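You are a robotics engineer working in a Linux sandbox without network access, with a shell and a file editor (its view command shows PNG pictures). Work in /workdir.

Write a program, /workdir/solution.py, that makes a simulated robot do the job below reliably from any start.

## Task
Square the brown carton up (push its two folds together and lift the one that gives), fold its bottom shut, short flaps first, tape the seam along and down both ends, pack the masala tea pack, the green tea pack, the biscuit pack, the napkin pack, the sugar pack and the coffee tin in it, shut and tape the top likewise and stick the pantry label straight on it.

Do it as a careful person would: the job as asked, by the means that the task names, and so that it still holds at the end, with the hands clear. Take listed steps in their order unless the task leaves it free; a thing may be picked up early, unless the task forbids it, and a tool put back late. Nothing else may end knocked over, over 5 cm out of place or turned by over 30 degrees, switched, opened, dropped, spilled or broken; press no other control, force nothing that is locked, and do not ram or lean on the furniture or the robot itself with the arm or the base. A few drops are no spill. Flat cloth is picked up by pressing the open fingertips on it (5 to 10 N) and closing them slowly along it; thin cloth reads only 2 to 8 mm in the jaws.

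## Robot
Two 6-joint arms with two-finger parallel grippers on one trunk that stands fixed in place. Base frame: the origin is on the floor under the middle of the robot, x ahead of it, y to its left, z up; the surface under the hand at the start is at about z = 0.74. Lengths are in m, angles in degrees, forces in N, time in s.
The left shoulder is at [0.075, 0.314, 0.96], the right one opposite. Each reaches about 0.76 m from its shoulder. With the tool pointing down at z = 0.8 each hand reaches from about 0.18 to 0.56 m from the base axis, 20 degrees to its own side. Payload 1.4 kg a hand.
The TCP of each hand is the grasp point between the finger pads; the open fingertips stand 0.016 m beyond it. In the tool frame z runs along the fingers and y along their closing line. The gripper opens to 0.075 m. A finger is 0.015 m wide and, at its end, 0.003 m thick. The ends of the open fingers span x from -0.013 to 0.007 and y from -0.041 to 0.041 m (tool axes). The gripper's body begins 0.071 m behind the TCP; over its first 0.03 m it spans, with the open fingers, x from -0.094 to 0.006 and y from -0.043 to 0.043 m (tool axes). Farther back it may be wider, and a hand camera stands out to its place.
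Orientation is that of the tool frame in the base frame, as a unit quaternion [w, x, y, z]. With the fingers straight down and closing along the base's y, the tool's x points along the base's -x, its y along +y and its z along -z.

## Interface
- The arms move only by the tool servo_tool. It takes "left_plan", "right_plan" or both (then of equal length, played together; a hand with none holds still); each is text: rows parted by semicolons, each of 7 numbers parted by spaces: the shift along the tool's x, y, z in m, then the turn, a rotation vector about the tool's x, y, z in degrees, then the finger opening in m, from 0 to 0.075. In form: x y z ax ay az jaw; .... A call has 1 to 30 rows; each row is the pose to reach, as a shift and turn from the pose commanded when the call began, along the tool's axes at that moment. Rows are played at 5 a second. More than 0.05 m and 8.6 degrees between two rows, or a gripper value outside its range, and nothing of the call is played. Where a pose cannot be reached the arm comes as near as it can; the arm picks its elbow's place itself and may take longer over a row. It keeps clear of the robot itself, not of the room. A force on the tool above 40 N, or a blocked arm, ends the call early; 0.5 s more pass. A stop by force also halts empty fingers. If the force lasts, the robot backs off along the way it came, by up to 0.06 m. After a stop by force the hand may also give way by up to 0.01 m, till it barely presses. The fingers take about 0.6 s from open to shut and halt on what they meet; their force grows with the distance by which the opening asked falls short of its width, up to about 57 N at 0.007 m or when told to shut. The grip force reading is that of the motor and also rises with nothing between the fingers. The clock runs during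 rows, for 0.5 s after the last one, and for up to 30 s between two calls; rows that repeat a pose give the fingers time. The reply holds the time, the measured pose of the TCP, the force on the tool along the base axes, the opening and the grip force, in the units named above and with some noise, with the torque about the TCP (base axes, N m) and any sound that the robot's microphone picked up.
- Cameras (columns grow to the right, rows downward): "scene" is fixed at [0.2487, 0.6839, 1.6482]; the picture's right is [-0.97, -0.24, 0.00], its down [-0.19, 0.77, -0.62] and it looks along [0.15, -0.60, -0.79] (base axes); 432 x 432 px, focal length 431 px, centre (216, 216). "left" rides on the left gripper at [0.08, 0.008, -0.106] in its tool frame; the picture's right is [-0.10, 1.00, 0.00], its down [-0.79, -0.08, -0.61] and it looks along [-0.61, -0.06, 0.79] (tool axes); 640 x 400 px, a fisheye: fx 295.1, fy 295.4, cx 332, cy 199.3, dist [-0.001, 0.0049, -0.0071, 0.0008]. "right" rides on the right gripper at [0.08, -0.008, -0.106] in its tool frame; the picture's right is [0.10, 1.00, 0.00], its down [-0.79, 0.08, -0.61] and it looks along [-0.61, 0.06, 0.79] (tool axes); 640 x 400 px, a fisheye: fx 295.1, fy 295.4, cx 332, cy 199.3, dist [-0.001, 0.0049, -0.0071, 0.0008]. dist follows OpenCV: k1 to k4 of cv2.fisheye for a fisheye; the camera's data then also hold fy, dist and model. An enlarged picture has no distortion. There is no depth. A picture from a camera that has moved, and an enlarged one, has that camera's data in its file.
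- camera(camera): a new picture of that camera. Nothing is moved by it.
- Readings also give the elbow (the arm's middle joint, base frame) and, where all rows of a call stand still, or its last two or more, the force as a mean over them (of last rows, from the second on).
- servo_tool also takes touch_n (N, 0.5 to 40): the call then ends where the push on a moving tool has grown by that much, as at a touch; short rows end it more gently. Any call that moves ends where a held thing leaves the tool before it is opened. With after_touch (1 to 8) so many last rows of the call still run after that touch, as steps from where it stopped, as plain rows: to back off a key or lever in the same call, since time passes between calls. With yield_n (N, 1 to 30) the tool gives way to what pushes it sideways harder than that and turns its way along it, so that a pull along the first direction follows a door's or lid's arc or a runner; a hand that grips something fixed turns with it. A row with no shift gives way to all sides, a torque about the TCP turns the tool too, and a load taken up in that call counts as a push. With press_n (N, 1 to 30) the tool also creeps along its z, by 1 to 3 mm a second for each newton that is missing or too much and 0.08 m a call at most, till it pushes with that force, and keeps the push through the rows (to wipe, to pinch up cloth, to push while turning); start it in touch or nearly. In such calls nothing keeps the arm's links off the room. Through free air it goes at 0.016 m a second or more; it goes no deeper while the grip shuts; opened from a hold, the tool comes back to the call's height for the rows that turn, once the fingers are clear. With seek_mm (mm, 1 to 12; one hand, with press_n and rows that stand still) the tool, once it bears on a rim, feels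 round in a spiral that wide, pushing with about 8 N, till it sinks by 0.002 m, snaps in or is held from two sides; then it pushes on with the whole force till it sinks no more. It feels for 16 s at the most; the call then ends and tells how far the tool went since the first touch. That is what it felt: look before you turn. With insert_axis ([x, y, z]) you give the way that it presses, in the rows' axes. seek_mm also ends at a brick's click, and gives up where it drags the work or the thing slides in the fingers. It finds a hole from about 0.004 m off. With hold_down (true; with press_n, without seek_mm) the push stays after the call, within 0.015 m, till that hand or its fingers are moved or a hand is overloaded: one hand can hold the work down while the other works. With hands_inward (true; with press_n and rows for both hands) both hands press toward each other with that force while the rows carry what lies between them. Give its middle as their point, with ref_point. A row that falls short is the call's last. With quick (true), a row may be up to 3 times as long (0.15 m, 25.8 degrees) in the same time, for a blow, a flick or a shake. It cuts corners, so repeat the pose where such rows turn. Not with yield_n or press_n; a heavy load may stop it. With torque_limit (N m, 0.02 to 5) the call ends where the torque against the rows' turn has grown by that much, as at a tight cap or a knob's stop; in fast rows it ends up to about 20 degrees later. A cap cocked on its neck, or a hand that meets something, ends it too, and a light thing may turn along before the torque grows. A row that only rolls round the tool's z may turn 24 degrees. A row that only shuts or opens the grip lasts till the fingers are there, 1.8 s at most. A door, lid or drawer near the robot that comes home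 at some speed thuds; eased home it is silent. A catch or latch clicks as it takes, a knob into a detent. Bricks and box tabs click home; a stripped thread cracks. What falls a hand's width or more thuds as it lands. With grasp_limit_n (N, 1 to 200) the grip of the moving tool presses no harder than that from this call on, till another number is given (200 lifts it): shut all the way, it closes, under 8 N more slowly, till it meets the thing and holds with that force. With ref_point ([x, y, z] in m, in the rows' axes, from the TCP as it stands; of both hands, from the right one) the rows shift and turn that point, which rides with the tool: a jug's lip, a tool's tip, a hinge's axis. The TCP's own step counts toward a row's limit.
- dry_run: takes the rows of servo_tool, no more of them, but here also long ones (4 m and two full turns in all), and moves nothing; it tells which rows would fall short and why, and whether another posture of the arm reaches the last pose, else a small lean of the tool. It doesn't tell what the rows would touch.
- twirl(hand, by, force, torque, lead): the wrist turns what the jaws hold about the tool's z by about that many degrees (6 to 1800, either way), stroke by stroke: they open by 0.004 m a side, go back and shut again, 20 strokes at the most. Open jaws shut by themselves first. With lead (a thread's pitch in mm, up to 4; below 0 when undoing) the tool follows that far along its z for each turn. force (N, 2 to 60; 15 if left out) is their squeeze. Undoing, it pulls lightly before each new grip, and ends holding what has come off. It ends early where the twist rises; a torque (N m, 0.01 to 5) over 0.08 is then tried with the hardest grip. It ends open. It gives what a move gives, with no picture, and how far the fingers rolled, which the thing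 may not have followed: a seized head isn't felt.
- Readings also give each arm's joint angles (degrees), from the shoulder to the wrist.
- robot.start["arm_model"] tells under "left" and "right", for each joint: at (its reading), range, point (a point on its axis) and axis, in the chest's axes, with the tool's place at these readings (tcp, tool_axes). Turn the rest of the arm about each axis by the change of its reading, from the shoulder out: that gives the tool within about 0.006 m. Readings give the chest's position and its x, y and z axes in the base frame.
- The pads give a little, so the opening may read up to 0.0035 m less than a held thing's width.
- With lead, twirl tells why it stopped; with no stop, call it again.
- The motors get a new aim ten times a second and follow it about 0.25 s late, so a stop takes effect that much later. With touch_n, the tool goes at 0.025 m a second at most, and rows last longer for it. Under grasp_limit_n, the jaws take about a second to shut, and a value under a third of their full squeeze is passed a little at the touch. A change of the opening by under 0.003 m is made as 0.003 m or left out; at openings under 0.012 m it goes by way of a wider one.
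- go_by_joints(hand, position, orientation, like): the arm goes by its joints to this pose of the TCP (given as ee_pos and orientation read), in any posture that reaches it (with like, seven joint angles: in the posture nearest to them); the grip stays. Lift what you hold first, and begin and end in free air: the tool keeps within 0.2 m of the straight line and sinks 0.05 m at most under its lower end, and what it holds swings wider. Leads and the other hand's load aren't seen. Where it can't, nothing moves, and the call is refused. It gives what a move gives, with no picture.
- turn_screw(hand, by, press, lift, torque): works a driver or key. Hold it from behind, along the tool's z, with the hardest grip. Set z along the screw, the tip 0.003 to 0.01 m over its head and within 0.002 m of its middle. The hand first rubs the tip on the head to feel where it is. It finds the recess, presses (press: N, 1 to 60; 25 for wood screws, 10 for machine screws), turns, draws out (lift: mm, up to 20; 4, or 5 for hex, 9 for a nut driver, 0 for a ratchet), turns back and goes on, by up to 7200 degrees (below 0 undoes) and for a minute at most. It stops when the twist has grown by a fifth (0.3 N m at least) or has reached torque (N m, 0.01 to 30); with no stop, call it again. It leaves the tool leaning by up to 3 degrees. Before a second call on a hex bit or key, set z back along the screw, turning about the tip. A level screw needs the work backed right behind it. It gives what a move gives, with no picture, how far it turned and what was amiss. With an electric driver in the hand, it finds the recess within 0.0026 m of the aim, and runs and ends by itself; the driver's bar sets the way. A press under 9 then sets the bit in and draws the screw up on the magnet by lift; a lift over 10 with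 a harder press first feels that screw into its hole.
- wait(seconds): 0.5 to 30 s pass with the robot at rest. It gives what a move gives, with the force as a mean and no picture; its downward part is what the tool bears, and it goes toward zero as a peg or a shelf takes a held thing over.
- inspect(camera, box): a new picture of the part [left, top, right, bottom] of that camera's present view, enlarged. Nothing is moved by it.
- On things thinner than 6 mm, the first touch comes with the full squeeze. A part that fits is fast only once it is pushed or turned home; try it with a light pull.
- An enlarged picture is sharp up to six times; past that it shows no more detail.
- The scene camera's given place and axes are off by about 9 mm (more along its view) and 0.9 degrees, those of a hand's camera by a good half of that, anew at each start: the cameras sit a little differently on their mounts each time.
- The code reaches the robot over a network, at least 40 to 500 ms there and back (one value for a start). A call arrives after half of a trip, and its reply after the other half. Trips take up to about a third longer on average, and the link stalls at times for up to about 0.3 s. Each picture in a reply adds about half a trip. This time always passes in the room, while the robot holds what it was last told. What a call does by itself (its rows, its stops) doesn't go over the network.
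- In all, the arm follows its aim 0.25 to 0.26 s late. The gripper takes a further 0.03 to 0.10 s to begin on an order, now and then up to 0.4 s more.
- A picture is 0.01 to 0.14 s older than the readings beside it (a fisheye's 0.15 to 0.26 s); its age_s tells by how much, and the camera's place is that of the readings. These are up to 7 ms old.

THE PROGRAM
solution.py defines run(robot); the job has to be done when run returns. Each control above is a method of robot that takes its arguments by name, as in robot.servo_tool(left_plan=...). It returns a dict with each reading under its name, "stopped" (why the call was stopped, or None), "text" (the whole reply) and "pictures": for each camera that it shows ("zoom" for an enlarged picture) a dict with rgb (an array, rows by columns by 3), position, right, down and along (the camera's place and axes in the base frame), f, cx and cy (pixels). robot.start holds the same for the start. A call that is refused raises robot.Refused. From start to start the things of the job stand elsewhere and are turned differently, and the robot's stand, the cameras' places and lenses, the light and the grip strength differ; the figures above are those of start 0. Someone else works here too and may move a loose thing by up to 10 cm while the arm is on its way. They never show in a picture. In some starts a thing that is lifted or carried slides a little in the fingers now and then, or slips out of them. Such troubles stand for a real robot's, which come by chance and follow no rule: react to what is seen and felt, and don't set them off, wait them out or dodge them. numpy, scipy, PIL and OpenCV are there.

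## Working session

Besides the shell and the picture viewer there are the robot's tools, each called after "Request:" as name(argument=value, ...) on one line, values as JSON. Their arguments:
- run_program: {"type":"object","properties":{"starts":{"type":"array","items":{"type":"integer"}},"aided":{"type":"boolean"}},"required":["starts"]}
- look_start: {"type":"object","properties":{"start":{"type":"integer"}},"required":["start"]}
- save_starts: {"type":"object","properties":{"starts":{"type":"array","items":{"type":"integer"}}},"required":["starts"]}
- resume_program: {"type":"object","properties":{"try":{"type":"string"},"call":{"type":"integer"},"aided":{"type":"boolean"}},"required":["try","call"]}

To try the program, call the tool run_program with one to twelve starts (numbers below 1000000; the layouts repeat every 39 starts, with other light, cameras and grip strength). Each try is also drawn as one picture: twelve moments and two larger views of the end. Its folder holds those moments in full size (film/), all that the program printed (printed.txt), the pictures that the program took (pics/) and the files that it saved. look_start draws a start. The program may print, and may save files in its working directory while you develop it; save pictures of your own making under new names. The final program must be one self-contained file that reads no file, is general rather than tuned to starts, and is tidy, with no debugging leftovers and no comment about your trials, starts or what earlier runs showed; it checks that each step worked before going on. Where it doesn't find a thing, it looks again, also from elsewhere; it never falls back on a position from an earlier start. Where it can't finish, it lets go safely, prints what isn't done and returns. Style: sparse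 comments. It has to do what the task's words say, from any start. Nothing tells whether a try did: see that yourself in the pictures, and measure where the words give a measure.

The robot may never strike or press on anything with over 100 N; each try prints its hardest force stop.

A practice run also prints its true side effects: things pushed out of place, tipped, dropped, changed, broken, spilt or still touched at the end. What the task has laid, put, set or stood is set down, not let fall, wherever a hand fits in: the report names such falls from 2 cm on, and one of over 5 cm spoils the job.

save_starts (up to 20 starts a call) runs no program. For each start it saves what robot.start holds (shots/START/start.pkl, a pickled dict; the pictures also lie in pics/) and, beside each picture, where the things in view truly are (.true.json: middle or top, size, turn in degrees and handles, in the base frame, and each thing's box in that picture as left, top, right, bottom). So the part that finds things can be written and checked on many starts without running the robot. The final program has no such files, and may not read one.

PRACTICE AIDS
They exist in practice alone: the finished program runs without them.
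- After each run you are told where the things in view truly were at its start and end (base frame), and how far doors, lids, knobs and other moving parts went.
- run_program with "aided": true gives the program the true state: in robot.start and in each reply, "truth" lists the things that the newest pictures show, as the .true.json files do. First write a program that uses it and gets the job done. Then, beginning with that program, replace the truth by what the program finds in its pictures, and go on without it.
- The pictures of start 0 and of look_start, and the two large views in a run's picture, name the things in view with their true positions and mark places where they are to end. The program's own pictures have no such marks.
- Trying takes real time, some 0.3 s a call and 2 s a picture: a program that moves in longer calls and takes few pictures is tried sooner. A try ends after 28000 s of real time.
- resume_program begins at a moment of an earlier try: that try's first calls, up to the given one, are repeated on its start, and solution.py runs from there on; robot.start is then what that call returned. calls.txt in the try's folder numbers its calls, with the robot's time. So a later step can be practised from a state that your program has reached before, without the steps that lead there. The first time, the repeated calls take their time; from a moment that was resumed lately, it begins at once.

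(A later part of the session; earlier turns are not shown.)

```bash
cd /workdir && cat src/a_base.py src/i_turn.py src/k_tape.py
```

```text
import functools
import itertools
import math

import cv2
import numpy as np
from scipy.linalg import block_diag
from scipy.optimize import least_squares
from scipy.sparse import coo_matrix
from scipy.sparse.csgraph import connected_components
from scipy.spatial.transform import Rotation

TABLE = 0.74
OPEN = 0.075
HANDS = ('left', 'right')
X, Y, Z = np.eye(3)
TIP = np.array([-0.003, 0, 0.016])


def vec(*a):
    return np.array(a, float)


def unit(v):
    return np.asarray(v, float) / np.linalg.norm(v)


def cross(a, b):
    return vec(a[1] * b[2] - a[2] * b[1], a[2] * b[0] - a[0] * b[2], a[0] * b[1] - a[1] * b[0])


def sind(a):
    return math.sin(math.radians(a))


def cosd(a):
    return math.cos(math.radians(a))


def rot(axis, degrees):
    return Rotation.from_rotvec(unit(axis) * math.radians(degrees)).as_matrix()


def rotvec(R):
    return Rotation.from_matrix(R).as_rotvec()


def from_rotvec(w):
    return Rotation.from_rotvec(w).as_matrix()


def angle(Ra, Rb):
    return math.degrees(np.linalg.norm(rotvec(Ra.T @ Rb)))


def frame(z, x=None, y=None):
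    """Axes with the given z and, as nearly as possible, the given x or y."""
    z = unit(z)
    y = unit(cross(z, x)) if y is None else unit(y - z * (z @ y))
    return np.column_stack([cross(y, z), y, z])


def leaned(azimuth=0.0, tilt=0.0, roll=0.0):
    """Fingers down, then tilted so that they point toward the azimuth."""
    return rot(Z, azimuth) @ rot(Y, -tilt) @ frame(-Z, x=-X) @ rot(Z, roll)


def skew(v):
    return np.cross(np.eye(3), np.asarray(v)[..., None, :])


def wrap(a, period=360.0):
    return (a + period / 2) % period - period / 2


class Pose:
    def __init__(self, p, R=None):
        self.p = np.array(p, float)
        self.R = np.eye(3) if R is None else np.array(R, float)

    def __matmul__(self, other):
        if isinstance(other, Pose):
            return Pose(self.p + self.R @ other.p, self.R @ other.R)
        return np.asarray(other, float) @ self.R.T + self.p

    def inv(self):
        return Pose(-self.R.T @ self.p, self.R.T)

    def shifted(self, d):
        return Pose(self.p + d, self.R)

    def toward(self, other, t):
        return Pose(self.p + t * (other.p - self.p), self.R @ from_rotvec(t * rotvec(self.R.T @ other.R)))

    def __repr__(self):
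        return f'{np.round(self.p, 4).tolist()} x{np.round(self.R[:, 0], 2).tolist()} z{np.round(self.R[:, 2], 2).tolist()}'


class Arm:
    """Closed-form inverse kinematics, with the lengths taken from the robot's own arm model."""
    USED = [0, 1, 3, 4, 5, 6]
    STIFFNESS = vec(80, 80, 80, 10, 10, 10)

    def __init__(self, model, chest):
        q = np.array(model['at'], float)[self.USED]
        self.lo, self.hi = np.array(model['range'], float)[self.USED].T
        p = np.array(model['point'], float)[self.USED] + chest
        a = np.array([unit(model['axis'][i]) for i in self.USED])
        tool = Pose(np.array(model['tcp']) + chest, frame(model['tool_axes'][2], x=model['tool_axes'][0]))
        wrist = p[4] + a[4] * ((p[5] - p[4]) @ a[4])
        self.side = -np.sign(a[0][2])
        self.base = vec(p[0][0], p[0][1], p[1][2])
        self.offset = np.linalg.norm(p[1] - self.base)
        self.upper, self.fore, self.link = (np.linalg.norm(d) for d in (p[2] - p[1], p[3] - p[2], wrist - p[3]))
        self.wrist = tool.inv() @ wrist
        self.crook = q[1] + q[2] - math.degrees(math.acos((p[3] - p[2])[2] / self.fore))
        self.zero, self.stand = np.zeros(6), Pose(0 * Z)

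    def misread(self, q):
        """By how much the joints truly stand beyond their readings: zero errors, sag and play."""
        pose, points, axes = self.chain(q)
        torque = (axes * np.cross(pose @ vec(-0.035, 0, -0.11) - points, -6.9 * Z)).sum(1)
        torque[1] += axes[1] @ cross(points[2] + points[3] - 2 * points[1], -14 * Z)
        return self.zero + vec(0, 0.05, 0.08, 0.27, 0.65, 0.5) * torque + vec(0, 0, 0, 0.04, 0.08, 0.1) * np.tanh(torque / 0.05)

    def true(self, read):
        q = self.solve(read)[0]
        return self.stand @ self.chain(q + self.misread(q))[0] @ self.chain(q)[0].inv() @ read

    def read(self, true):
        true = self.stand.inv() @ true
        q = self.solve(true)[0]
        return self.chain(q - self.misread(q))[0] @ self.chain(q)[0].inv() @ true

    def solve(self, pose):
        """Joint angles for a pose and their least distance from the limits (below 0: out of reach)."""
        w = pose @ self.wrist - self.base
        heading = math.atan2(w[1], w[0])
        c, s = math.cos(heading), math.sin(heading)
        x, _, z = (pose.R.T @ np.array([[c, -s, 0], [s, c, 0], [0, 0, 1]]))
        pitch = math.atan2(z[0], z[2]) % (2 * math.pi)
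        yaw = math.asin(max(-1.0, min(1.0, z[1])))
        b = vec(-math.cos(pitch), 0, math.sin(pitch))
        roll = math.atan2(cross(x, -b) @ z, -x @ b)
        r = math.hypot(w[0], w[1]) - self.offset - self.link * math.sin(pitch)
        h = w[2] - self.link * math.cos(pitch)
        k = (r * r + h * h - self.upper ** 2 - self.fore ** 2) / (2 * self.upper * self.fore)
        bend = math.acos(max(-1.0, min(1.0, k)))
        lift = math.atan2(r, h) - math.atan2(self.fore * math.sin(bend), self.upper + self.fore * math.cos(bend))
        q = np.degrees([-self.side * heading, lift, bend, pitch - lift - bend, self.side * yaw, self.side * roll])
        q += (0, 0, self.crook, -self.crook, 90, 0)
        return q, min((q - self.zero - self.lo).min(), (self.hi - q + self.zero).min(), 150 * (0.985 - k))

    def within(self, q, margin):
        return np.clip(q, self.lo + self.zero + margin, self.hi + self.zero - margin)

    def margin(self, *poses):
        return min(self.solve(p)[1] for p in poses)

    def nearest(self, pose):
        q, margin = self.solve(pose)
        return pose if margin > 2.5 else self.chain(self.within(np.maximum(q, (-999, -999, 25, -999, -999, -999)), 2.5))[0]

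    def chain(self, q):
        """The tool's pose, the joints' places and their axes."""
        heading, lift, bend, wrist, yaw, roll = np.radians(q - (0, 0, self.crook, -self.crook, 90, 0))
        heading, yaw, roll = -self.side * heading, self.side * yaw, self.side * roll
        r, n = vec(math.cos(heading), math.sin(heading), 0), vec(-math.sin(heading), math.cos(heading), 0)
        points = [self.base, self.base + self.offset * r]
        for pitch, length in ((lift, self.upper), (lift + bend, self.fore), (lift + bend + wrist, self.link)):
            a = math.sin(pitch) * r + math.cos(pitch) * Z
            points.append(points[-1] + length * a)
        b = cross(a, n)
        z = math.cos(yaw) * a + math.sin(yaw) * n
        R = frame(z, x=math.sin(roll) * cross(z, b) - math.cos(roll) * b)
        axes = [-self.side * Z, n, n, n, self.side * b, -self.side * z]
        return Pose(points[-1] - R @ self.wrist, R), np.array(points + points[-1:]), np.array(axes)

    def forward(self, q):
        """The tool's pose and the Jacobian (6 x 6, per radian, about the TCP)."""
        pose, points, axes = self.chain(q)
        return pose, np.vstack([np.cross(axes, pose.p - points).T, axes.T])

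    def give(self, pose, direction):
        """How far the TCP yields for each newton in this direction."""
        J = self.forward(self.solve(pose)[0])[1][:3]
        return np.linalg.norm(J @ (direction @ J / self.STIFFNESS))

    def balls(self, q, shape):
        """Balls (x, y, z, radius) that cover the hand of this shape and the arm from the elbow on."""
        pose, points, _ = self.chain(q)
        links = np.vstack([np.linspace(points[2], points[3], 6), np.linspace(points[3], points[4], 3)[1:]])
        return np.vstack([np.c_[pose @ shape[:, :3], shape[:, 3]], np.c_[links, np.full(len(links), 0.042)]])

    def braced(self, pose, loads):
        """The command under which the soft joints rest at this pose with these (point, force) loads on the hand."""
        q = self.solve(pose)[0]
        reached, J = self.forward(q)
        torque = sum(J.T @ np.r_[f, cross(p - pose.p, f)] for p, f in loads)
        bend = torque / self.STIFFNESS
        bend *= min(1.0, 0.08 / (np.linalg.norm(J[:3] @ bend) + 1e-9))
        return self.chain(q - np.degrees(bend))[0] @ reached.inv() @ pose


def finger_points(jaw):
    rows = [(0.016, -0.013, 0.003), (0.004, -0.022, 0.004), (-0.008, -0.033, 0.006), (-0.021, -0.045, 0.009),
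            (-0.035, -0.060, 0.014), (-0.053, -0.100, 0.024)]
    return np.array([(x, s * (jaw / 2 + t * w), z) for z, back, t in rows for s in (1, -1)
                     for x, w in ((0.007, 1), ((0.007 + back) / 2, 1), (back, 0.4 if z < 0.01 else 1))])


FINGERS = finger_points(0.0)


def against(point, normal, R):
    """The pose in which the shut fingertips touch a face at this point."""
    return Pose(point - R @ TIP - normal * ((FINGERS[:6] - TIP) @ R.T @ normal).min(), R)


@functools.lru_cache
def hand_shape(jaw):
    """Balls (x, y, z, radius) in the tool frame: fingers, rails, motor and camera."""
    fingers = finger_points(jaw)
    rails = [(x, y, -0.075, 0.016) for x in (-0.085, -0.06, -0.035, -0.009) for y in (-0.034, 0, 0.034)]
    motor = [(-0.044, 0, z, 0.032) for z in (-0.11, -0.14, -0.17, -0.195)]
    camera = [(0.02, 0, -0.115, 0.012), (0.05, 0, -0.125, 0.012), (0.085, 0, -0.12, 0.022)]
    return np.vstack([np.c_[fingers, np.zeros(len(fingers))], rails, motor, camera])


def gap(balls, boxes):
    """The least distance from balls to boxes, each given as (pose, half sizes)."""
    if not boxes:
        return 1.0
    p, R, half = (np.array(a) for a in zip(*[(pose.p, pose.R, size) for pose, size in boxes]))
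    d = np.abs((balls[None, :, :3] - p[:, None]) @ R) - half[:, None]
    return (np.linalg.norm(np.maximum(d, 0), axis=2) + np.minimum(d.max(2), 0) - balls[:, 3]).min()


def gap_between(a, b):
    return (np.linalg.norm(a[:, None, :3] - b[None, :, :3], axis=2) - a[:, 3:] - b[:, 3]).min()


LEANS = np.array([rot(Z, az) @ rot(Y, -tilt) @ frame(-Z, x=-X) @ rot(Z, roll)
                  for az in range(-90, 91, 15) for tilt in range(10, 71, 10) for roll in range(-150, 151, 15)])


def ease(rig, hand, pose, boxes, others=(), shape=hand_shape(0.0)):
    """0 for a pose well within reach and clear of everything, less for a tight one."""
    q, reach = rig.arm[hand].solve(pose)
    if reach < 4:
        return -99
    balls = rig.arm[hand].balls(q, shape)
    room = min([gap(balls[18:], boxes + FRAME)] + [gap_between(balls, b) - 0.01 for b in others])
    return min(reach - 15, 0) + 1000 * min(room - 0.018, 0)


def plan_tips(rig, carton, hand, side, path, turn):
    """The hand's pose along a path of the carton, with its shut fingertips on the middle of a wall."""
    def at(R, follow, t, away=0.0):
        c = path(t)
        middle, out, _ = c.hinge(side)
        point = middle - HIGH / 2 * c.pose.R[:, 2] + (CARD / 2 + away) * out
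        return against(point, out, rot(Z, follow * turn * (t - 0.5)) @ R), point, out

    out = path(0.5).hinge(side)[1]
    boxes = {t: path(t).boxes() for t in (0, 0.5, 1)}
    best = (-50, None, None)
    for R in sorted(LEANS[LEANS[:, :, 2] @ out < -0.3], key=lambda R: abs(R[:, 2] @ out + 0.65)):
        for follow in (1, 0.5) if abs(turn) > 20 else (1,):
            score = -20 * abs(R[:, 2] @ out + 0.65) - 4 * (1 - follow)
            for t in boxes:
                if score > best[0]:
                    score += ease(rig, hand, at(R, follow, t)[0], boxes[t])
            best = max(best, (score, R, follow), key=lambda b: b[0])
    if best[1] is None:
        raise Failed('the carton is out of reach')
    return functools.partial(at, *best[1:])


def shove(rig, scene, dx, dy, turn):
    """Both hands squeeze the carton between their fingertips and slide it."""
    carton = scene.carton
    middle = carton.middle()

    def path(t):
        c = carton.moved(0, 0, t * turn)
        return c.moved(*(middle - c.middle())[:2] + t * vec(dx, dy), 0)

    sides = sorted(SIDES, key=lambda side: -path(0.5).hinge(side)[1][1])[::3]
    tips = {hand: plan_tips(rig, carton, hand, side, path, turn) for hand, side in zip(HANDS, sides)}

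    def at(hand, t, away=0.0, force=0.0):
        pose, point, out = tips[hand](t, away)
        return rig.arm[hand].braced(pose, [(point, force * out)])

    meet(rig, scene, {h: at(h, 0, 0.025) for h in HANDS})
    rig.move(**{h: [at(h, 0), at(h, 0, 0, 4)] for h in HANDS}, speed=0.05)
    rig.move(**{h: [at(h, t, 0, 4) for t in np.linspace(0, 1, 3 + round(abs(turn) / 10))[1:]] for h in HANDS}, speed=0.06, spin=25)
    rig.move(**{h: [at(h, 1), at(h, 1, 0.03)] for h in HANDS}, speed=0.06)
    scene.carton = path(1)


def bring(rig, scene, goal, near=0.015, askew=5, **free):
    """Slides the carton till its middle and its yaw are those of the goal; half turns go clockwise."""
    for _ in range(7):
        yaw = scene.carton.yaw()
        miss, turn = (goal.p - scene.carton.middle())[:2], wrap(yaw_of(goal) - yaw + 60) - 60
        if np.linalg.norm(miss) < near and abs(turn) < askew:
            return
        way = math.copysign(1, turn)
        lag = 3 * (abs(turn) > 3)
        shove(rig, scene, *miss, way * (lag + min(abs(turn), 45 - (wrap(way * yaw + 10, 90) - 10))))
        see_carton(rig, scene, **free)
    raise Failed('the carton could not be brought into place')


def stand_up(rig, scene, goal):
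    """Pinches the upper flap of the lying carton, swings that end up and sets the carton down."""
    carton = scene.carton
    crease = Pose(carton.hinge('far')[0], rot(Z, carton.yaw()))
    foot = crease @ vec(carton.depth, 0, -WIDE)

    def raised(a, lift=0.0):
        R = crease.R @ rot(Y, a)
        return Pose(foot - R @ vec(carton.depth, 0, -WIDE) + lift * Z, R)

    def carried(a, end, lift):
        p = raised(a, lift).p
        p[:2] = raised(15).p[:2] + (end - raised(15).p[:2]) * max((a - 15) / 75, 0) ** 1.5
        return Pose(p, raised(a).R)

    def pinch(K, pitch, way, jaw=0.0, back=0.0):
        R = K.R @ rot(Y, pitch)
        grip = K @ (-FLAP * X) + (0.03 - back) * R[:, 0] + max(jaw / 2 - 0.008, 0) * R[:, 2]
        return Pose(grip, frame(R @ rot(Z, way[0]) @ X, y=way[1] * R[:, 2]))

    def path(way, end):
        swing = [pinch(carried(a, end, 0.012), max(30 - a, 0) / 2, way) for a in (25, 40, 55, 70, 82, 90)]
        return [pinch(crease, 30, way, 0.06, 0.05), pinch(crease, 30, way, 0.06), pinch(raised(15), 15, way)] + swing + [pinch(carried(90, end, -0.004), 0, way)]

    options = []
    for hand, swerve, flip, short in itertools.product(HANDS, (-40, -30, -20, 20, 30, 40), (1, -1), (0, 0.02, 0.04)):
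        end = goal.p[:2] + (WIDE / 2 - short) * crease.R[:2, 0]
        poses = path((swerve, flip), end)
        reach = rig.arm[hand].margin(*poses)
        if reach > 4:
            room = min(rig.clearance(hand, p, scene.boxes('carton'), 0.06) for p in poses[:3])
            options.append((min(reach, 12) + 1000 * min(room, 0.018) - 200 * short - abs(swerve) / 10, hand, poses, end))
    if not options:
        raise Failed('the flap to lift the carton by is out of reach')
    _, hand, poses, end = max(options, key=lambda o: o[0])
    rest(rig, scene, HANDS[hand == 'left'])
    rig.travel(hand, poses[0], scene.boxes(), jaw=0.06)
    rig.move(**{hand: poses[1]}, speed=0.06)
    rig.move(**{hand: [(poses[2], 0.012), 0.0, 0.0, 0.0, 0.0]}, speed=0.06, grasp_limit_n=25); rp(rig,'pinched')
    held = 0.0008 < rig.width(hand) < 0.007
    if held:
        rig.move(**{hand: poses[3:-1]}, speed=0.08, spin=25); rp(rig,'hang')
        rig.move(**{hand: poses[-1]}, speed=0.04); rp(rig,'down')
        scene.carton = carton.at(Pose([*goal.p[:2], TABLE + carton.depth], crease.R)).moved(*end - WIDE / 2 * crease.R[:2, 0] - goal.p[:2], 0)
    else:
        rig.move(**{hand: (poses[1], 0.06)}, speed=0.06)
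    away = rig.cmd[hand] @ Pose(-0.055 * Z)
    rig.move(**{hand: [0.035, 0.035, 0.035, away]}, speed=0.08)
    return held


ROLLER, GUN_WEIGHT = vec(0.1045, -0.058, 0), (vec(-0.01, -0.015, 0), 4.2)
GUN_BALLS = np.array([(0, 0, 0, 0.056), (0.06, -0.04, 0, 0.034), (0.1045, -0.058, 0.015, 0.015), (0.1045, -0.058, -0.015, 0.015),
                      (-0.12, -0.027, 0, 0.018), (-0.175, -0.027, 0, 0.018)])
GUN_JAW = 0.06


def gun_grip(lean, way, along):
    """The hand's pose in the gun's frame, across the handle."""
    return Pose([along, -0.027, -0.008], frame(vec(sind(lean), 0, -cosd(lean)), y=way * Y))


TURNING, TAPING = gun_grip(20, 1, -0.115), gun_grip(25, -1, -0.083)


def see_gun(rig, scene):
    """Looks at the gun from where the right hand is. True if it is about where it was thought to be."""
    old = scene.gun
    pose, quality = find_gun(Sight(rig, [rig.look('right')]), near=old)
    if quality < 0.6 or np.linalg.norm(pose.p - old.p) > 0.025:
        scene.gun = scene.sure('tape gun', find_gun(look_round(rig, scene, (2, 4, 5, 6), ['right']), scene.boxes('gun')))
        return False
    scene.gun = pose
    return True


def grasp_gun(rig, scene, grip):
    """Shuts the right hand on the gun's handle. False if the gun was not there."""
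    rig.travel('right', (scene.gun @ grip).shifted(0.085 * Z), scene.boxes(), jaw=OPEN)
    if not see_gun(rig, scene):
        return False
    at = scene.gun @ grip
    rig.move(right=(at.shifted(0.045 * Z), GUN_JAW), speed=0.1)
    rig.move(right=at.shifted(rig.settle('right', at.shifted(0.045 * Z), within=0.003)), speed=0.06)
    if not rig.ended and rig.pose('right').p[2] < at.p[2] + 0.009:
        rig.settle('right', at)
        rig.move(right=[0.0] * 4, grasp_limit_n=200)
        if 0.017 < rig.width('right') < 0.03:
            return True
    rig.move(right=[GUN_JAW, GUN_JAW, at.shifted(0.085 * Z)], speed=0.1)
    return False


def release_gun(rig, scene, pose):
    rig.load['right'], rig.weight['right'], scene.gun = None, None, pose
    rig.move(right=[GUN_JAW] * 3 + [(rig.cmd['right'].shifted(0.085 * Z), OPEN)], speed=0.08)


def slide_gun(rig, scene, goal):
    """Turns the gun where it lies."""
    for _ in range(5):
        if np.linalg.norm(scene.gun.p - goal.p) < 0.025 and angle(scene.gun.R, goal.R) < 8:
            return
        if grasp_gun(rig, scene, TURNING):
            path = [scene.gun.toward(goal, t) @ TURNING for t in (0, 0.5, 1)]
            rig.move(right=[rig.arm['right'].braced(p, [(p.p, -1.5 * Z)]) for p in path] + path[-1:], speed=0.06, spin=25)
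            release_gun(rig, scene, goal)
            see_gun(rig, scene)
    raise Failed('the tape gun could not be turned')


def plan_gun_rest(rig, scene):
    """The nearest pose in which the gun can be taken for taping."""
    options, boxes = [], scene.boxes('gun')
    for turn, dx, dy in itertools.product(range(0, 61, 5), (0, -0.03, 0.03), (0, 0.03)):
        pose = Pose(scene.gun.p + (dx, dy, 0), rot(Z, turn) @ scene.gun.R)
        reach = rig.arm['right'].margin(pose @ TURNING, pose @ TAPING, (pose @ TAPING).shifted(0.1 * Z))
        room = min(gap(np.c_[pose @ GUN_BALLS[:, :3], GUN_BALLS[:, 3]], boxes), rig.clearance('right', pose @ TAPING, boxes, OPEN))
        options.append((min(reach, 15) + 1000 * min(room, 0.025) - turn / 10 - 100 * (abs(dx) + dy), pose))
    return max(options, key=lambda o: o[0])[1]


def hold_gun(rig, grip):
    rig.load['right'] = np.c_[grip.inv() @ GUN_BALLS[:, :3], GUN_BALLS[:, 3]]
    rig.weight['right'] = grip.inv() @ GUN_WEIGHT[0], GUN_WEIGHT[1]


def take_gun(rig, scene):
    for _ in range(5):
        if rig.arm['right'].margin(scene.gun @ TAPING, (scene.gun @ TAPING).shifted(0.1 * Z)) < 6:
            slide_gun(rig, scene, plan_gun_rest(rig, scene))
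        if grasp_gun(rig, scene, TAPING):
            scene.holster, scene.gun = scene.gun, None
            hold_gun(rig, TAPING)
            rig.move(right=(scene.holster @ TAPING).shifted(0.06 * Z), speed=0.06)
            if rig.width('right') > 0.017:
                return
            release_gun(rig, scene, scene.holster)
    raise Failed('the tape gun could not be taken')


def put_gun(rig, scene, grip):
    at = scene.holster @ grip
    rig.travel('right', at.shifted(0.06 * Z), scene.boxes(), speed=0.08, spin=20)
    rig.move(right=at.shifted(0.015 * Z), speed=0.05)
    trim = rig.settle('right', at.shifted(0.015 * Z), within=0.004)
    rig.weight['right'] = None
    rig.move(right=[at.shifted(trim * (1, 1, 0) + up * Z) for up in (0.025, 0.012, 0.002)], speed=0.04); gs(rig,scene,'down',grip)
    release_gun(rig, scene, scene.holster)


def gun_over(carton, along, up, lean):
    """The gun's pose with its roller this far along the seam and above the rim, leaning ahead by this angle."""
    ahead = carton.pose.R[:, 1]
    x, y = -cosd(lean) * Z - sind(lean) * ahead, sind(lean) * Z - cosd(lean) * ahead
    R = np.column_stack([x, y, cross(x, y)])
    return Pose(carton.pose @ vec(0, along, up) - R @ ROLLER, R)


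def see_grip(rig, scene, grip):
    """The hand's pose in the gun's frame, as both cameras show it."""
    held = rig.pose('right')
    points = held @ grip.inv() @ np.vstack(GUN + [GUN_HEAD])
    rig.travel('left', vantage(rig, 'left', points, scene.boxes()), scene.boxes(), jaw=OPEN)
    sight = Sight(rig, [rig.look(h) for h in HANDS])
    pickle.dump(freeze((sight.views,rig.grey,held,grip,rig.robot.now)),open(f'grip_{rig.robot.n:04d}.pkl','wb'))
    return grip_truth(rig)


def hold_flaps(rig, scene):
    """The left hand presses both long flaps shut, a finger on each, and so holds the carton on the table."""
    carton = scene.carton
    R = carton.pose.R @ rot(X, -45) @ frame(-Z, x=Y)

    def at(up, force):
        point = carton.pose @ vec(0, 0.075, up)
        return rig.arm['left'].braced(Pose(point - R @ vec(0.007, 0, 0.016), R), [(point, force * Z)])

    rig.travel('left', at(0.085, 0), scene.boxes(), jaw=OPEN)
    rig.settle('left', at(0.085, 0), within=0.003)
    firm = 12 if min(carton.flaps.values()) < 80 else 4
    rig.move(left=[at(0.045, firm / 6), at(0.02, firm * 2 / 3), at(0.003, 12), (at(0.003, 13), 0.045)], speed=0.05)
    return rig.pose('left').p[2] < at(0.016, 0).p[2]


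def lay_strip(rig, scene, grip, end):
    """Rolls tape up the right wall, over the edge and along the seam."""
    carton, trim = scene.carton, np.zeros(3)
    wall, top, ahead = -LONG / 2 - 0.0137, 0.016, carton.pose.R[:, 1]

    def at(along, up, lean, force=0 * Z):
        gun = gun_over(carton, along, up, lean).shifted(carton.pose.R @ trim)
        return rig.arm['right'].braced(gun @ grip, [(gun @ ROLLER, force)])

    def roller():
        return carton.pose.inv() @ (rig.pose('right') @ grip.inv() @ ROLLER)

    def go(*way, free):
        rig.move(right=[at(*w) for w in way], speed=0.04)
        trim[:] += 0.7 * (vec(0, *way[-1][:2]) - roller()) * free
        gs(rig,scene,f'{np.round(1000*roller()).astype(int).tolist()}',grip)

    rig.travel('right', at(wall - 0.05, -0.055, -32), scene.boxes(), speed=0.08, spin=20)
    go((wall - 0.03, -0.055, -32), free=(1, 1, 1))
    go((wall - 0.014, -0.055, -32), free=(1, 1, 1))
    go((wall, -0.055, -32, -ahead), free=(1, 0, 1))
    go((wall, -0.055, -32, -7 * ahead), free=(1, 0, 1))
    against_wall = roller()[1]
    go((wall, -0.035, -31, -7 * ahead), free=(1, 0, 0))
    for up in np.arange(-0.015, 0.06, 0.008):
        go((wall, up, -28, -6 * ahead), free=(1, 0, 0))
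        if roller()[1] > against_wall + 0.008 and roller()[2] > 0:
            break
    trim[2] = roller()[2] - top + 0.003
    go((roller()[1], top, -22, 4 * Z), (-0.10, top, -15, 8 * Z), free=(1, 0, 0))
    go((-0.07, top, -12, 8 * Z), free=(1, 1, 0))
    go((-0.035, top, -10, 8 * Z), free=(1, 1, 0))
    rig.move(left=[rig.pose('left'), rig.pose('left').shifted(0.05 * Z + 0.03 * ahead)], speed=0.06)
    carton.flaps.update(near=90, far=90)
    rest(rig, scene, 'left')
    for along in np.arange(0, end + 0.001, 0.035):
        go((along, top, -5, 8 * Z), free=(1, 1, 0))
    rig.move(right=[at(along, top, -5), at(along + 0.02, top + 0.03, 5), at(along + 0.04, top + 0.135, 10)], speed=0.06); gs(rig,scene,'cut',grip)


def tape_end(rig, scene, end):
    take_gun(rig, scene)
    grip = gun_grip(28, -1, -0.083)
    rig.travel('right', gun_over(scene.carton, -0.23, 0.03, -25) @ grip, scene.boxes(), speed=0.08, spin=20); gs(rig,scene,'shown',grip)
    grip = see_grip(rig, scene, grip)
    hold_gun(rig, grip)
    print('held',hold_flaps(rig, scene)); rp(rig,'hold')
    lay_strip(rig, scene, grip, end)
    put_gun(rig, scene, grip)
    see_carton(rig, scene, flaps=('near', 'far'))


def half_turn(rig, scene):
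    bring(rig, scene, scene.bench @ flat((0, 0, 180), 0))
    scene.carton = scene.carton.renamed()
```

```bash
cd /workdir && cat src/e_carton.py src/f_scene.py src/j_flaps.py
```

```text
LONG, WIDE, HIGH, FLAP, CARD = 0.2535, 0.1735, 0.101, 0.085, 0.0035
SIDES = ('near', 'far', 'left', 'right')
LYING = rot(Y, -90)


class Carton:
    """Its frame is at the middle of the rim that is up or faces the robot: z out of that end, y along the long walls."""

    def __init__(self, pose, skew=0.0, flaps=None, shut=False):
        self.pose, self.skew, self.shut = pose, skew, shut
        self.flaps = dict.fromkeys(SIDES, 0.0) | (flaps or {})
        self.depth = HIGH + (2 * CARD if shut else FLAP)

    def at(self, pose):
        return Carton(pose, self.skew, self.flaps, self.shut)

    def moved(self, dx, dy, turn):
        return self.at(Pose(self.pose.p + (dx, dy, 0), rot(Z, turn) @ self.pose.R))

    def skewed(self, skew):
        """The carton leaning by this much; a wall that lies on the table stays in place."""
        shift = WIDE / 2 * self.pose.R[2, 0] * vec(cosd(skew) - cosd(self.skew), sind(skew) - sind(self.skew), 0)
        return Carton(self.pose @ Pose(shift), skew, self.flaps, self.shut)

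    def renamed(self):
        """The same carton, with its sides named anew after it was turned half round."""
        flaps = {side: self.flaps[SIDES[k ^ 1]] for k, side in enumerate(SIDES)}
        return Carton(self.pose @ Pose(0 * Z, rot(Z, 180)), self.skew, flaps, self.shut)

    def middle(self):
        return self.pose @ (-HIGH / 2 * Z)

    def yaw(self):
        return math.degrees(math.atan2(-self.pose.R[0, 1], self.pose.R[1, 1]))

    def hinge(self, side):
        """The middle of a wall's rim, the outward direction and half the wall's length."""
        x, y, z = self.pose.R.T
        across = cosd(self.skew) * x + sind(self.skew) * y
        s = 1 if side in ('far', 'left') else -1
        if side in ('near', 'far'):
            return self.pose.p + s * WIDE / 2 * across, s * x, LONG / 2
        return self.pose.p + s * LONG / 2 * y, s * cross(z, across), WIDE / 2

    def boxes(self, but=None):
        boxes, z = [], self.pose.R[:, 2]
        for side in SIDES:
            middle, out, half = self.hinge(side)
            boxes.append((Pose(middle - self.depth / 2 * z, frame(z, x=out)), vec(0.002, half, self.depth / 2)))
            up = cosd(self.flaps[side]) * z - sind(self.flaps[side]) * out
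            if side != but:
                boxes.append((Pose(middle + FLAP / 2 * up, frame(up, y=cross(z, out))), vec(0.002, half, FLAP / 2)))
        return boxes

    def outline(self):
        """The convex parts that make up what is seen of it."""
        parts, rim, z = [], [], self.pose.R[:, 2]
        for side in SIDES:
            middle, out, half = self.hinge(side)
            ends = middle + CARD / 2 * out + np.outer((1, -1), cross(z, out)) * half
            parts.append(np.vstack([ends, ends + FLAP * (cosd(self.flaps[side]) * z - sind(self.flaps[side]) * out)]))
            rim += [ends, ends - self.depth * z]
        return parts + [np.vstack(rim)]


def find_carton(sight, guess, skews=None, flaps=()):
    """Fits the carton's outline, and with it its skew (from any of these) and the angles of these flaps."""
    def carton(x):
        c = guess.skewed(x[3]).moved(*x[:3])
        c.flaps.update(zip(flaps, x[4:]))
        return c

    patches = sight.patches(guess.middle(), 0.25, 288, 6)
    rest = vec(*[guess.flaps[side] for side in flaps])
    shifts = ((0, 0), (0.04, 0), (-0.04, 0), (0, 0.04), (0, -0.04))
    fit = Fit(patches, lambda p: 2 * p.like('card') - 1 + p.dark * (1 - p.like('card')), lambda x: carton(x).outline(),
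              [(*d, turn, skew, *rest) for d in shifts for turn in (0, -12, 12) for skew in skews or [guess.skew]],
              [0.01, 0.01, 4, 4 * bool(skews)] + [10] * len(flaps), lambda x: 1e-7 * np.sum((x[4:] - rest) ** 2))
    return carton(fit.x), fit.quality


def find_placard(points):
    """A box round the leaning board at the back, from the points seen on it."""
    points = points[(points[:, 2] > 0.79) & (points[:, 2] < 1.02) & (points[:, 0] > 0.5) & (points[:, 0] < 1.0) & (np.abs(points[:, 1] - 0.05) < 0.42)]
    if len(points) < 20:
        return []
    terms = np.c_[np.ones(len(points)), points[:, 1:] - (0, TABLE)]
    plane = least_squares(lambda c: (terms @ c - points[:, 0]) / 0.003, (np.median(points[:, 0]) - 0.06, 0, 0.4), loss='cauchy').x
    on = points[np.abs(terms @ plane - points[:, 0]) < 0.008]
    y = np.percentile(on[:, 1], (2, 98)).mean()
    foot = Pose([plane[0] + plane[1] * y, y, TABLE], frame(vec(plane[2], 0, 1), y=vec(plane[1], 1, 0)))
    return [box_of(foot, block((0, -0.225, 0), (0.1, 0.225, 0.3)))]


class Scene:
    """Where the things on the table are."""

    def __init__(self, rig, views, points):
        sight = Sight(rig, views)
        self.fixed, self.goods, self.carton = find_placard(points), {}, None
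        self.sheet, self.gun, self.label = None, None, None
        self.sheet = self.sure('carton', find_sheet(sight))
        self.gun = self.sure('tape gun', find_gun(sight, self.boxes()))
        self.label = self.sure('label', find_label(sight))
        self.fixed.append(box_of(self.label, FEEDER))
        for name in GOODS:
            self.goods[name] = self.sure(name, find_good(sight, name, self.boxes()))
        corners = np.vstack([pose @ (CORNERS * half) for pose, half in self.boxes()[len(self.fixed):]])
        self.low, self.high = corners[:, :2].min(0), corners[:, :2].max(0)
        bare = sight.plan(TABLE, lambda p: p.table)[30:90].mean(0) > 0.5
        self.high[1] = max(y for y, ok in zip(TABLETOP[0, :, 1], bare) if y < self.high[1] + (0.16 if ok else 0.0))
        self.low[0] = max(self.low[0], 0.19)

    @staticmethod
    def sure(name, found):
        if found[1] < 0.5:
            raise Failed(f'the {name} was not found')
        return found[0]

    def boxes(self, *but):
        boxes = list(self.fixed) + [(pose, GOODS[name][1] / 2) for name, pose in self.goods.items() if name not in but]
        if self.sheet is not None and 'carton' not in but:
            boxes.append(box_of(self.sheet, SHEET[0]))
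        if self.carton is not None and 'carton' not in but:
            boxes += self.carton.boxes()
        if self.gun is not None and 'gun' not in but:
            boxes += [box_of(self.gun, part) for part in GUN + [GUN_HEAD]]
        if self.label is not None:
            boxes.append(box_of(self.label, LABEL))
        return boxes

    def on_sheet(self, point, margin=0.0):
        return self.sheet is not None and gap(np.r_[point[:2], TABLE, 0][None], [(box_of(self.sheet, SHEET[0])[0], vec(0.1355, 0.2115, 1))]) < -margin

    def inland(self, points):
        """How far points lie within the part of the table that is known to bear things."""
        return np.minimum(points[..., :2] - self.low, self.high - points[..., :2]).min(-1)


def heading(arm, point):
    return math.degrees(math.atan2(point[1] - arm.base[1], point[0] - arm.base[0]))


def rest(rig, scene, *hands):
    for hand in hands or HANDS:
        if np.linalg.norm(rig.cmd[hand].p - sided(hand, *SURVEY[-1]).p) > 0.01:
            rig.travel(hand, sided(hand, *SURVEY[-1]), scene.boxes(), jaw=OPEN if rig.load[hand] is None else None)


def meet(rig, scene, goals, jaw=0.0):
    """Both hands go to their poses, the first after the second has made way."""
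    first, second = goals
    arm = rig.arm[first]
    if gap_between(arm.balls(arm.solve(goals[first])[0], rig.shape(first, OPEN)), rig.balls[second]) < 0.05:
        rest(rig, scene, second)
    for hand, goal in goals.items():
        rig.travel(hand, goal, scene.boxes(), jaw=jaw)


def vantage(rig, hand, points, boxes):
    """A free pose from which the hand's camera has these points in view."""
    arm, mount, lens, s = rig.arm[hand], rig.mount[hand], rig.lens[hand], 1 if hand == 'left' else -1
    here, options = arm.solve(rig.cmd[hand])[0], []
    for swerve, tilt, roll, far in itertools.product((0, -15, 15, -30), (25, 40, 55, 70), range(-60, 61, 30), (0.3, 0.36, 0.42, 0.48)):
        aim = leaned(heading(arm, points.mean(0)) + s * swerve, tilt, s * roll)
        pose = Pose(points.mean(0) - far * aim[:, 2] - aim @ rot(Y, 22) @ mount.p, aim @ rot(Y, 22))
        q, reach = arm.solve(pose)
        if reach > 8:
            seen = lens.sample(lens.pose @ (pose @ mount).inv() @ points[None], lens.free.astype(np.float32)).mean()
            options.append((seen - 0.5 * far - abs(swerve) / 300 - np.abs(q - here).max() / 1500, q, pose))
    options.sort(key=lambda o: -o[0])
    return next((pose for _, q, pose in options if rig.room(hand, q, boxes, rig.shape(hand, OPEN)) > 0.03), sided(hand, *SURVEY[1]))


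def overview(rig, scene, parts, hands=HANDS):
    """Each hand takes a picture of these shapes from its own side."""
    points = np.vstack(parts)
    for hand in hands:
        rig.travel(hand, vantage(rig, hand, points, scene.boxes()), scene.boxes(), jaw=OPEN)
    return Sight(rig, [rig.look(hand) for hand in hands])


def see_carton(rig, scene, **free):
    carton, quality = find_carton(overview(rig, scene, scene.carton.outline()), scene.carton, **free)
    if quality < 0.7:
        carton, quality = find_carton(look_round(rig, scene), scene.carton, **free)
    if quality < 0.7:
        raise Failed('the carton does not stand as it should')
    scene.carton = carton
    return carton


def see_sheet(rig, scene):
    pose, quality = find_sheet(overview(rig, scene, [scene.sheet @ SHEET[0]]), scene.sheet)
    if quality < 0.7:
        pose, quality = find_sheet(look_round(rig, scene))
    if quality < 0.7:
        raise Failed('the flat carton was lost')
    scene.sheet = pose
    return pose


def look_round(rig, scene, postures=(1, 2, 4, 6), hands=HANDS):
    """New pictures of the whole table."""
    views = []
    rest(rig, scene)
    for hand in hands:
        for pose in (sided(hand, *SURVEY[k]) for k in postures):
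            if rig.clearance(hand, pose, scene.boxes(), OPEN) > 0.02:
                rig.travel(hand, pose, scene.boxes(), jaw=OPEN)
                views.append(rig.look(hand))
    return Sight(rig, views)


def reaching(rig, hand, point, tilts=(0, 10, 20, 30, 40, 50), roll=0):
    """The most upright pose with the TCP at this point that is well within reach."""
    poses = [Pose(point, leaned(heading(rig.arm[hand], point), tilt, roll)) for tilt in tilts]
    return next((p for p in poses if rig.arm[hand].margin(p, p.shifted(0.06 * Z)) > 8), None)


def feel_table(rig, scene):
    """Each hand touches the bare table at three places far apart."""
    touches, views, boxes = [], [], scene.boxes()
    for hand in HANDS:
        spots = [reaching(rig, hand, p + (TABLE + 0.016) * Z, (0, 10, 20)) for p in TABLETOP[::4, ::4][outside(boxes, 0.032)[::4, ::4]]
                 if scene.inland(p) > 0.015 and p[0] > 0.24]
        spots = [p for p in spots if p and rig.room(hand, rig.arm[hand].solve(p.shifted(0.03 * Z))[0], boxes, hand_shape(0.0)) > 0.022][::2]
        if len(spots) < 3:
            continue
        for spot in max(itertools.combinations(spots[::1 + len(spots) // 40], 3), key=lambda c: abs(cross(c[1].p - c[0].p, c[2].p - c[0].p)[2])):
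            rig.travel(hand, spot.shifted(0.05 * Z), boxes, jaw=0.0)
            views.append(rig.look(hand))
            rig.move(**{hand: spot.shifted(0.016 * Z)}, speed=0.08)
            if rig.touch(hand, -Z, 0.045):
                touches.append((hand, rig.reading(hand)))
            rig.move(**{hand: spot.shifted(0.06 * Z)})
        rest(rig, scene, hand)
    return touches, views


def take_stock(rig):
    """Checks the arms against what they see and feel, and finds the things."""
    for last in (False, True):
        views = survey(rig)
        points = calibrate(rig, views)
        rig.grey = {h: table_colour([v for v in views if v.hand == h]) for h in HANDS}
        rig.lens = {v.hand: v for v in views}
        try:
            touches, more = feel_table(rig, Scene(rig, views, points))
            return Scene(rig, views, calibrate(rig, views + more, touches))
        except Failed:
            if last:
                raise


CREASED = 48


def ramp_of(R, out):
    """Slope of the shut fingers' underside, from the tip inward, and the point on it that meets a flap's edge."""
    p = FINGERS @ R.T
    depth = p @ (cosd(30) * Z + sind(30) * out)
    tip, back = p[depth[:6].argmin()], p[18 + depth[18:24].argmin()]
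    inward, up = (tip - back) @ out, back[2] - tip[2]
    if math.hypot(inward, up) < 0.027:
        return 90.0, None
    return math.degrees(math.atan2(up, inward)) % 360, tip + (back - tip) * 0.02 / math.hypot(inward, up)


def on_flap(hinge, out, R, a):
    """The hand's pose and its point of touch with the flap folded by a: first on its edge, then on its face."""
    up, face = cosd(a) * Z - sind(a) * out, sind(a) * Z + cosd(a) * out
    slope, point = ramp_of(R, out)
    if a < 90 - slope:
        touch = hinge + FLAP * up
        return Pose(touch - point, R), touch
    touch = hinge + 0.062 * up + CARD / 2 * face
    return against(touch, face, R), touch


def plan_crease(rig, scene, hand, side):
    """The place on the hinge and the hand's axes for pressing a flap over by its edge."""
    middle, out, half = scene.carton.hinge(side)
    along, boxes, arm = cross(Z, out), scene.boxes('carton') + scene.carton.boxes(but=side), rig.arm[hand]
    options = []
    for R in LEANS:
        slope = ramp_of(R, out)[0]
        if 25 < slope < 58 and arm.margin(on_flap(middle + 0.03 * Z, out, R, 0)[0]) > 6:
            give = arm.give(on_flap(middle, out, R, 0)[0], cosd(slope) * Z + sind(slope) * out)
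            for shift in (0, -0.03, 0.03):
                hinge = middle + shift * along
                score = min(ease(rig, hand, on_flap(hinge, out, R, a)[0], boxes) for a in (0, CREASED))
                options.append((score - abs(slope - 42) / 2 - 100 * abs(shift) - 15000 * half * give, hinge, R))
    if not options:
        raise Failed(f'the {side} flap is out of reach')
    return max(options, key=lambda o: o[0])


def plan_stop(rig, scene, hand, side, aim, others):
    """A pose in which the hand backs this wall, as nearly opposite the aim as may be."""
    middle, out, half = scene.carton.hinge(side)
    along, boxes = cross(Z, out), scene.boxes()
    wanted = (aim - middle) @ along
    options = []
    for shift in np.clip(wanted + vec(0, -0.03, 0.03, -0.06, 0.06), 0.025 - half, half - 0.025):
        point = middle + shift * along - 0.022 * Z + CARD / 2 * out
        for R in LEANS[LEANS[:, :, 2] @ out < 0.1][::2]:
            pose = against(point, out, R)
            options.append((ease(rig, hand, pose, boxes, others) - 150 * abs(shift - wanted) - 3 * R[2, 2], pose, point))
    return max(options, key=lambda o: o[0])


def crease_flap(rig, scene, side, hand):
    """One hand breaks the flap's crease by pressing on its edge while the other backs the opposite wall."""
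    other, carton = HANDS[hand == 'left'], scene.carton
    score, hinge, R = plan_crease(rig, scene, hand, side)
    _, out, half = carton.hinge(side)
    slope = ramp_of(R, out)[0]

    def at(a, moment=0.0, lift=0.0):
        pose, touch = on_flap(hinge + lift * Z, out, R, a)
        lean = slope - np.interp(a, (15, CREASED), (3, 15))
        force = 2 * half * moment / (FLAP * sind(lean + a)) * (cosd(lean) * Z + sind(lean) * out)
        return rig.arm[hand].braced(pose, [(touch, force)]), force @ out

    pusher = [rig.arm[hand].balls(rig.arm[hand].solve(at(a)[0])[0], hand_shape(0.0)) for a in (0, CREASED)]
    s2, stop, point = plan_stop(rig, scene, other, SIDES[SIDES.index(side) ^ 1], hinge, pusher)
    print('fold', side, round(score), Pose(hinge, R), round(slope), 'stop', round(s2), stop)
    meet(rig, scene, {other: stop.shifted(-0.02 * out), hand: at(0, lift=0.03)[0]})
    rig.move(**{hand: at(0)[0], other: stop}, speed=0.06)
    for a, moment in ((0, 1.0), (12, 2.8), (30, 2.8), (CREASED, 2.2), (CREASED, 3.2), (CREASED, 4.2), (CREASED, 5.2)):
        pose, push = at(a, moment)
        rig.move(**{hand: pose, other: rig.arm[other].braced(stop, [(point, -max(push - 2.0, 0) * out)])}, speed=0.06)
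        behind = (rig.pose(hand).p - at(CREASED)[0].p) @ (cosd(slope) * Z + sind(slope) * out)
        if a == CREASED: rp(rig,f'{side} {moment} {behind:.3f}')
        if rig.ended or a == CREASED and behind < 0.006:
            break
    rig.move(**{hand: [at(30)[0], at(10, lift=0.035)[0]], other: [stop, stop.shifted(-0.02 * out)]}, speed=0.08)
    carton.flaps[side] = CREASED / 2


def leaning(carton, hand, tilt, lean):
    """Fingers closing across the carton, the hand tilted to its own side and leaning toward the robot."""
    s = 1 if hand == 'left' else -1
    return carton.pose.R @ rot(Y, -lean) @ rot(X, -s * tilt) @ frame(-Z, x=s * Y)


def press_flaps(rig, scene, sides, end, hold):
    """Both hands press a pair of creased flaps down and keep them there till the folds have set."""
    carton = scene.carton

    def at(hand, a, moment=0.0, lift=0.0):
        side = sides[hand == 'right']
        middle, out, half = carton.hinge(side)
        short = side in ('left', 'right')
        middle = middle + (0 if short else 0.045 if hand == 'left' else -0.045) * carton.pose.R[:, 1]
        up, face = cosd(a) * Z - sind(a) * out, sind(a) * Z + cosd(a) * out
        touch = middle + 0.064 * up + CARD / 2 * face + lift * Z
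        pose = against(touch, face, leaning(carton, hand, 30 if short else 42, 12))
        return rig.arm[hand].braced(pose, [(touch, 2 * half * moment / 0.064 * face)])

    def both(*steps, speed=0.06):
        return rig.move(**{h: [at(h, *step) for step in steps] for h in HANDS}, speed=speed)

    first = max(min(carton.flaps[side] for side in sides) - 24, 0)
    meet(rig, scene, {h: at(h, first, 0, 0.01) for h in HANDS})
    both(*[(a, np.interp(a, (25, 60), (0.3, 1.5))) for a in [a for a in (25, 45, 65, 90, 115) if first < a < end] + [end]])
    rig.wait(hold)
    rp(rig,f'held {end} {hold} lag {[round(1000*(rig.pose(h).p-at(h,end).p)[2]) for h in HANDS]}')
    both((end - 25,), (end - 50,), (45, 0, 0.01), (30, 0, 0.04), speed=0.08); rp(rig,'rest')
    carton.flaps.update(dict.fromkeys(sides, 0.6 * end))


def fold_flaps(rig, scene):
    """Folds the short flaps in till they stay flat, then the long ones as far as they will stay."""
    for sides, hands, end, wanted in ((('left', 'right'), HANDS, 145, 82), (('near', 'far'), HANDS, 94, 45)):
        for _ in range(3):
            for side, hand in sorted(zip(sides, hands), key=lambda pair: pair[0] != 'far'):
                for _ in range(3):
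                    if scene.carton.flaps[side] < 16:
                        crease_flap(rig, scene, side, hand)
                        see_carton(rig, scene, flaps=sides)
                if scene.carton.flaps[side] < 16:
                    raise Failed(f'the {side} flap could not be folded')
            press_flaps(rig, scene, sides, end, 25)
            scene.carton.skew = 0.0
            see_carton(rig, scene, flaps=sides)
            if min(scene.carton.flaps[side] for side in sides) > wanted:
                break
            end += 3
        else:
            raise Failed('the flaps do not stay folded')
        bring(rig, scene, scene.bench, near=0.03, askew=8)
```

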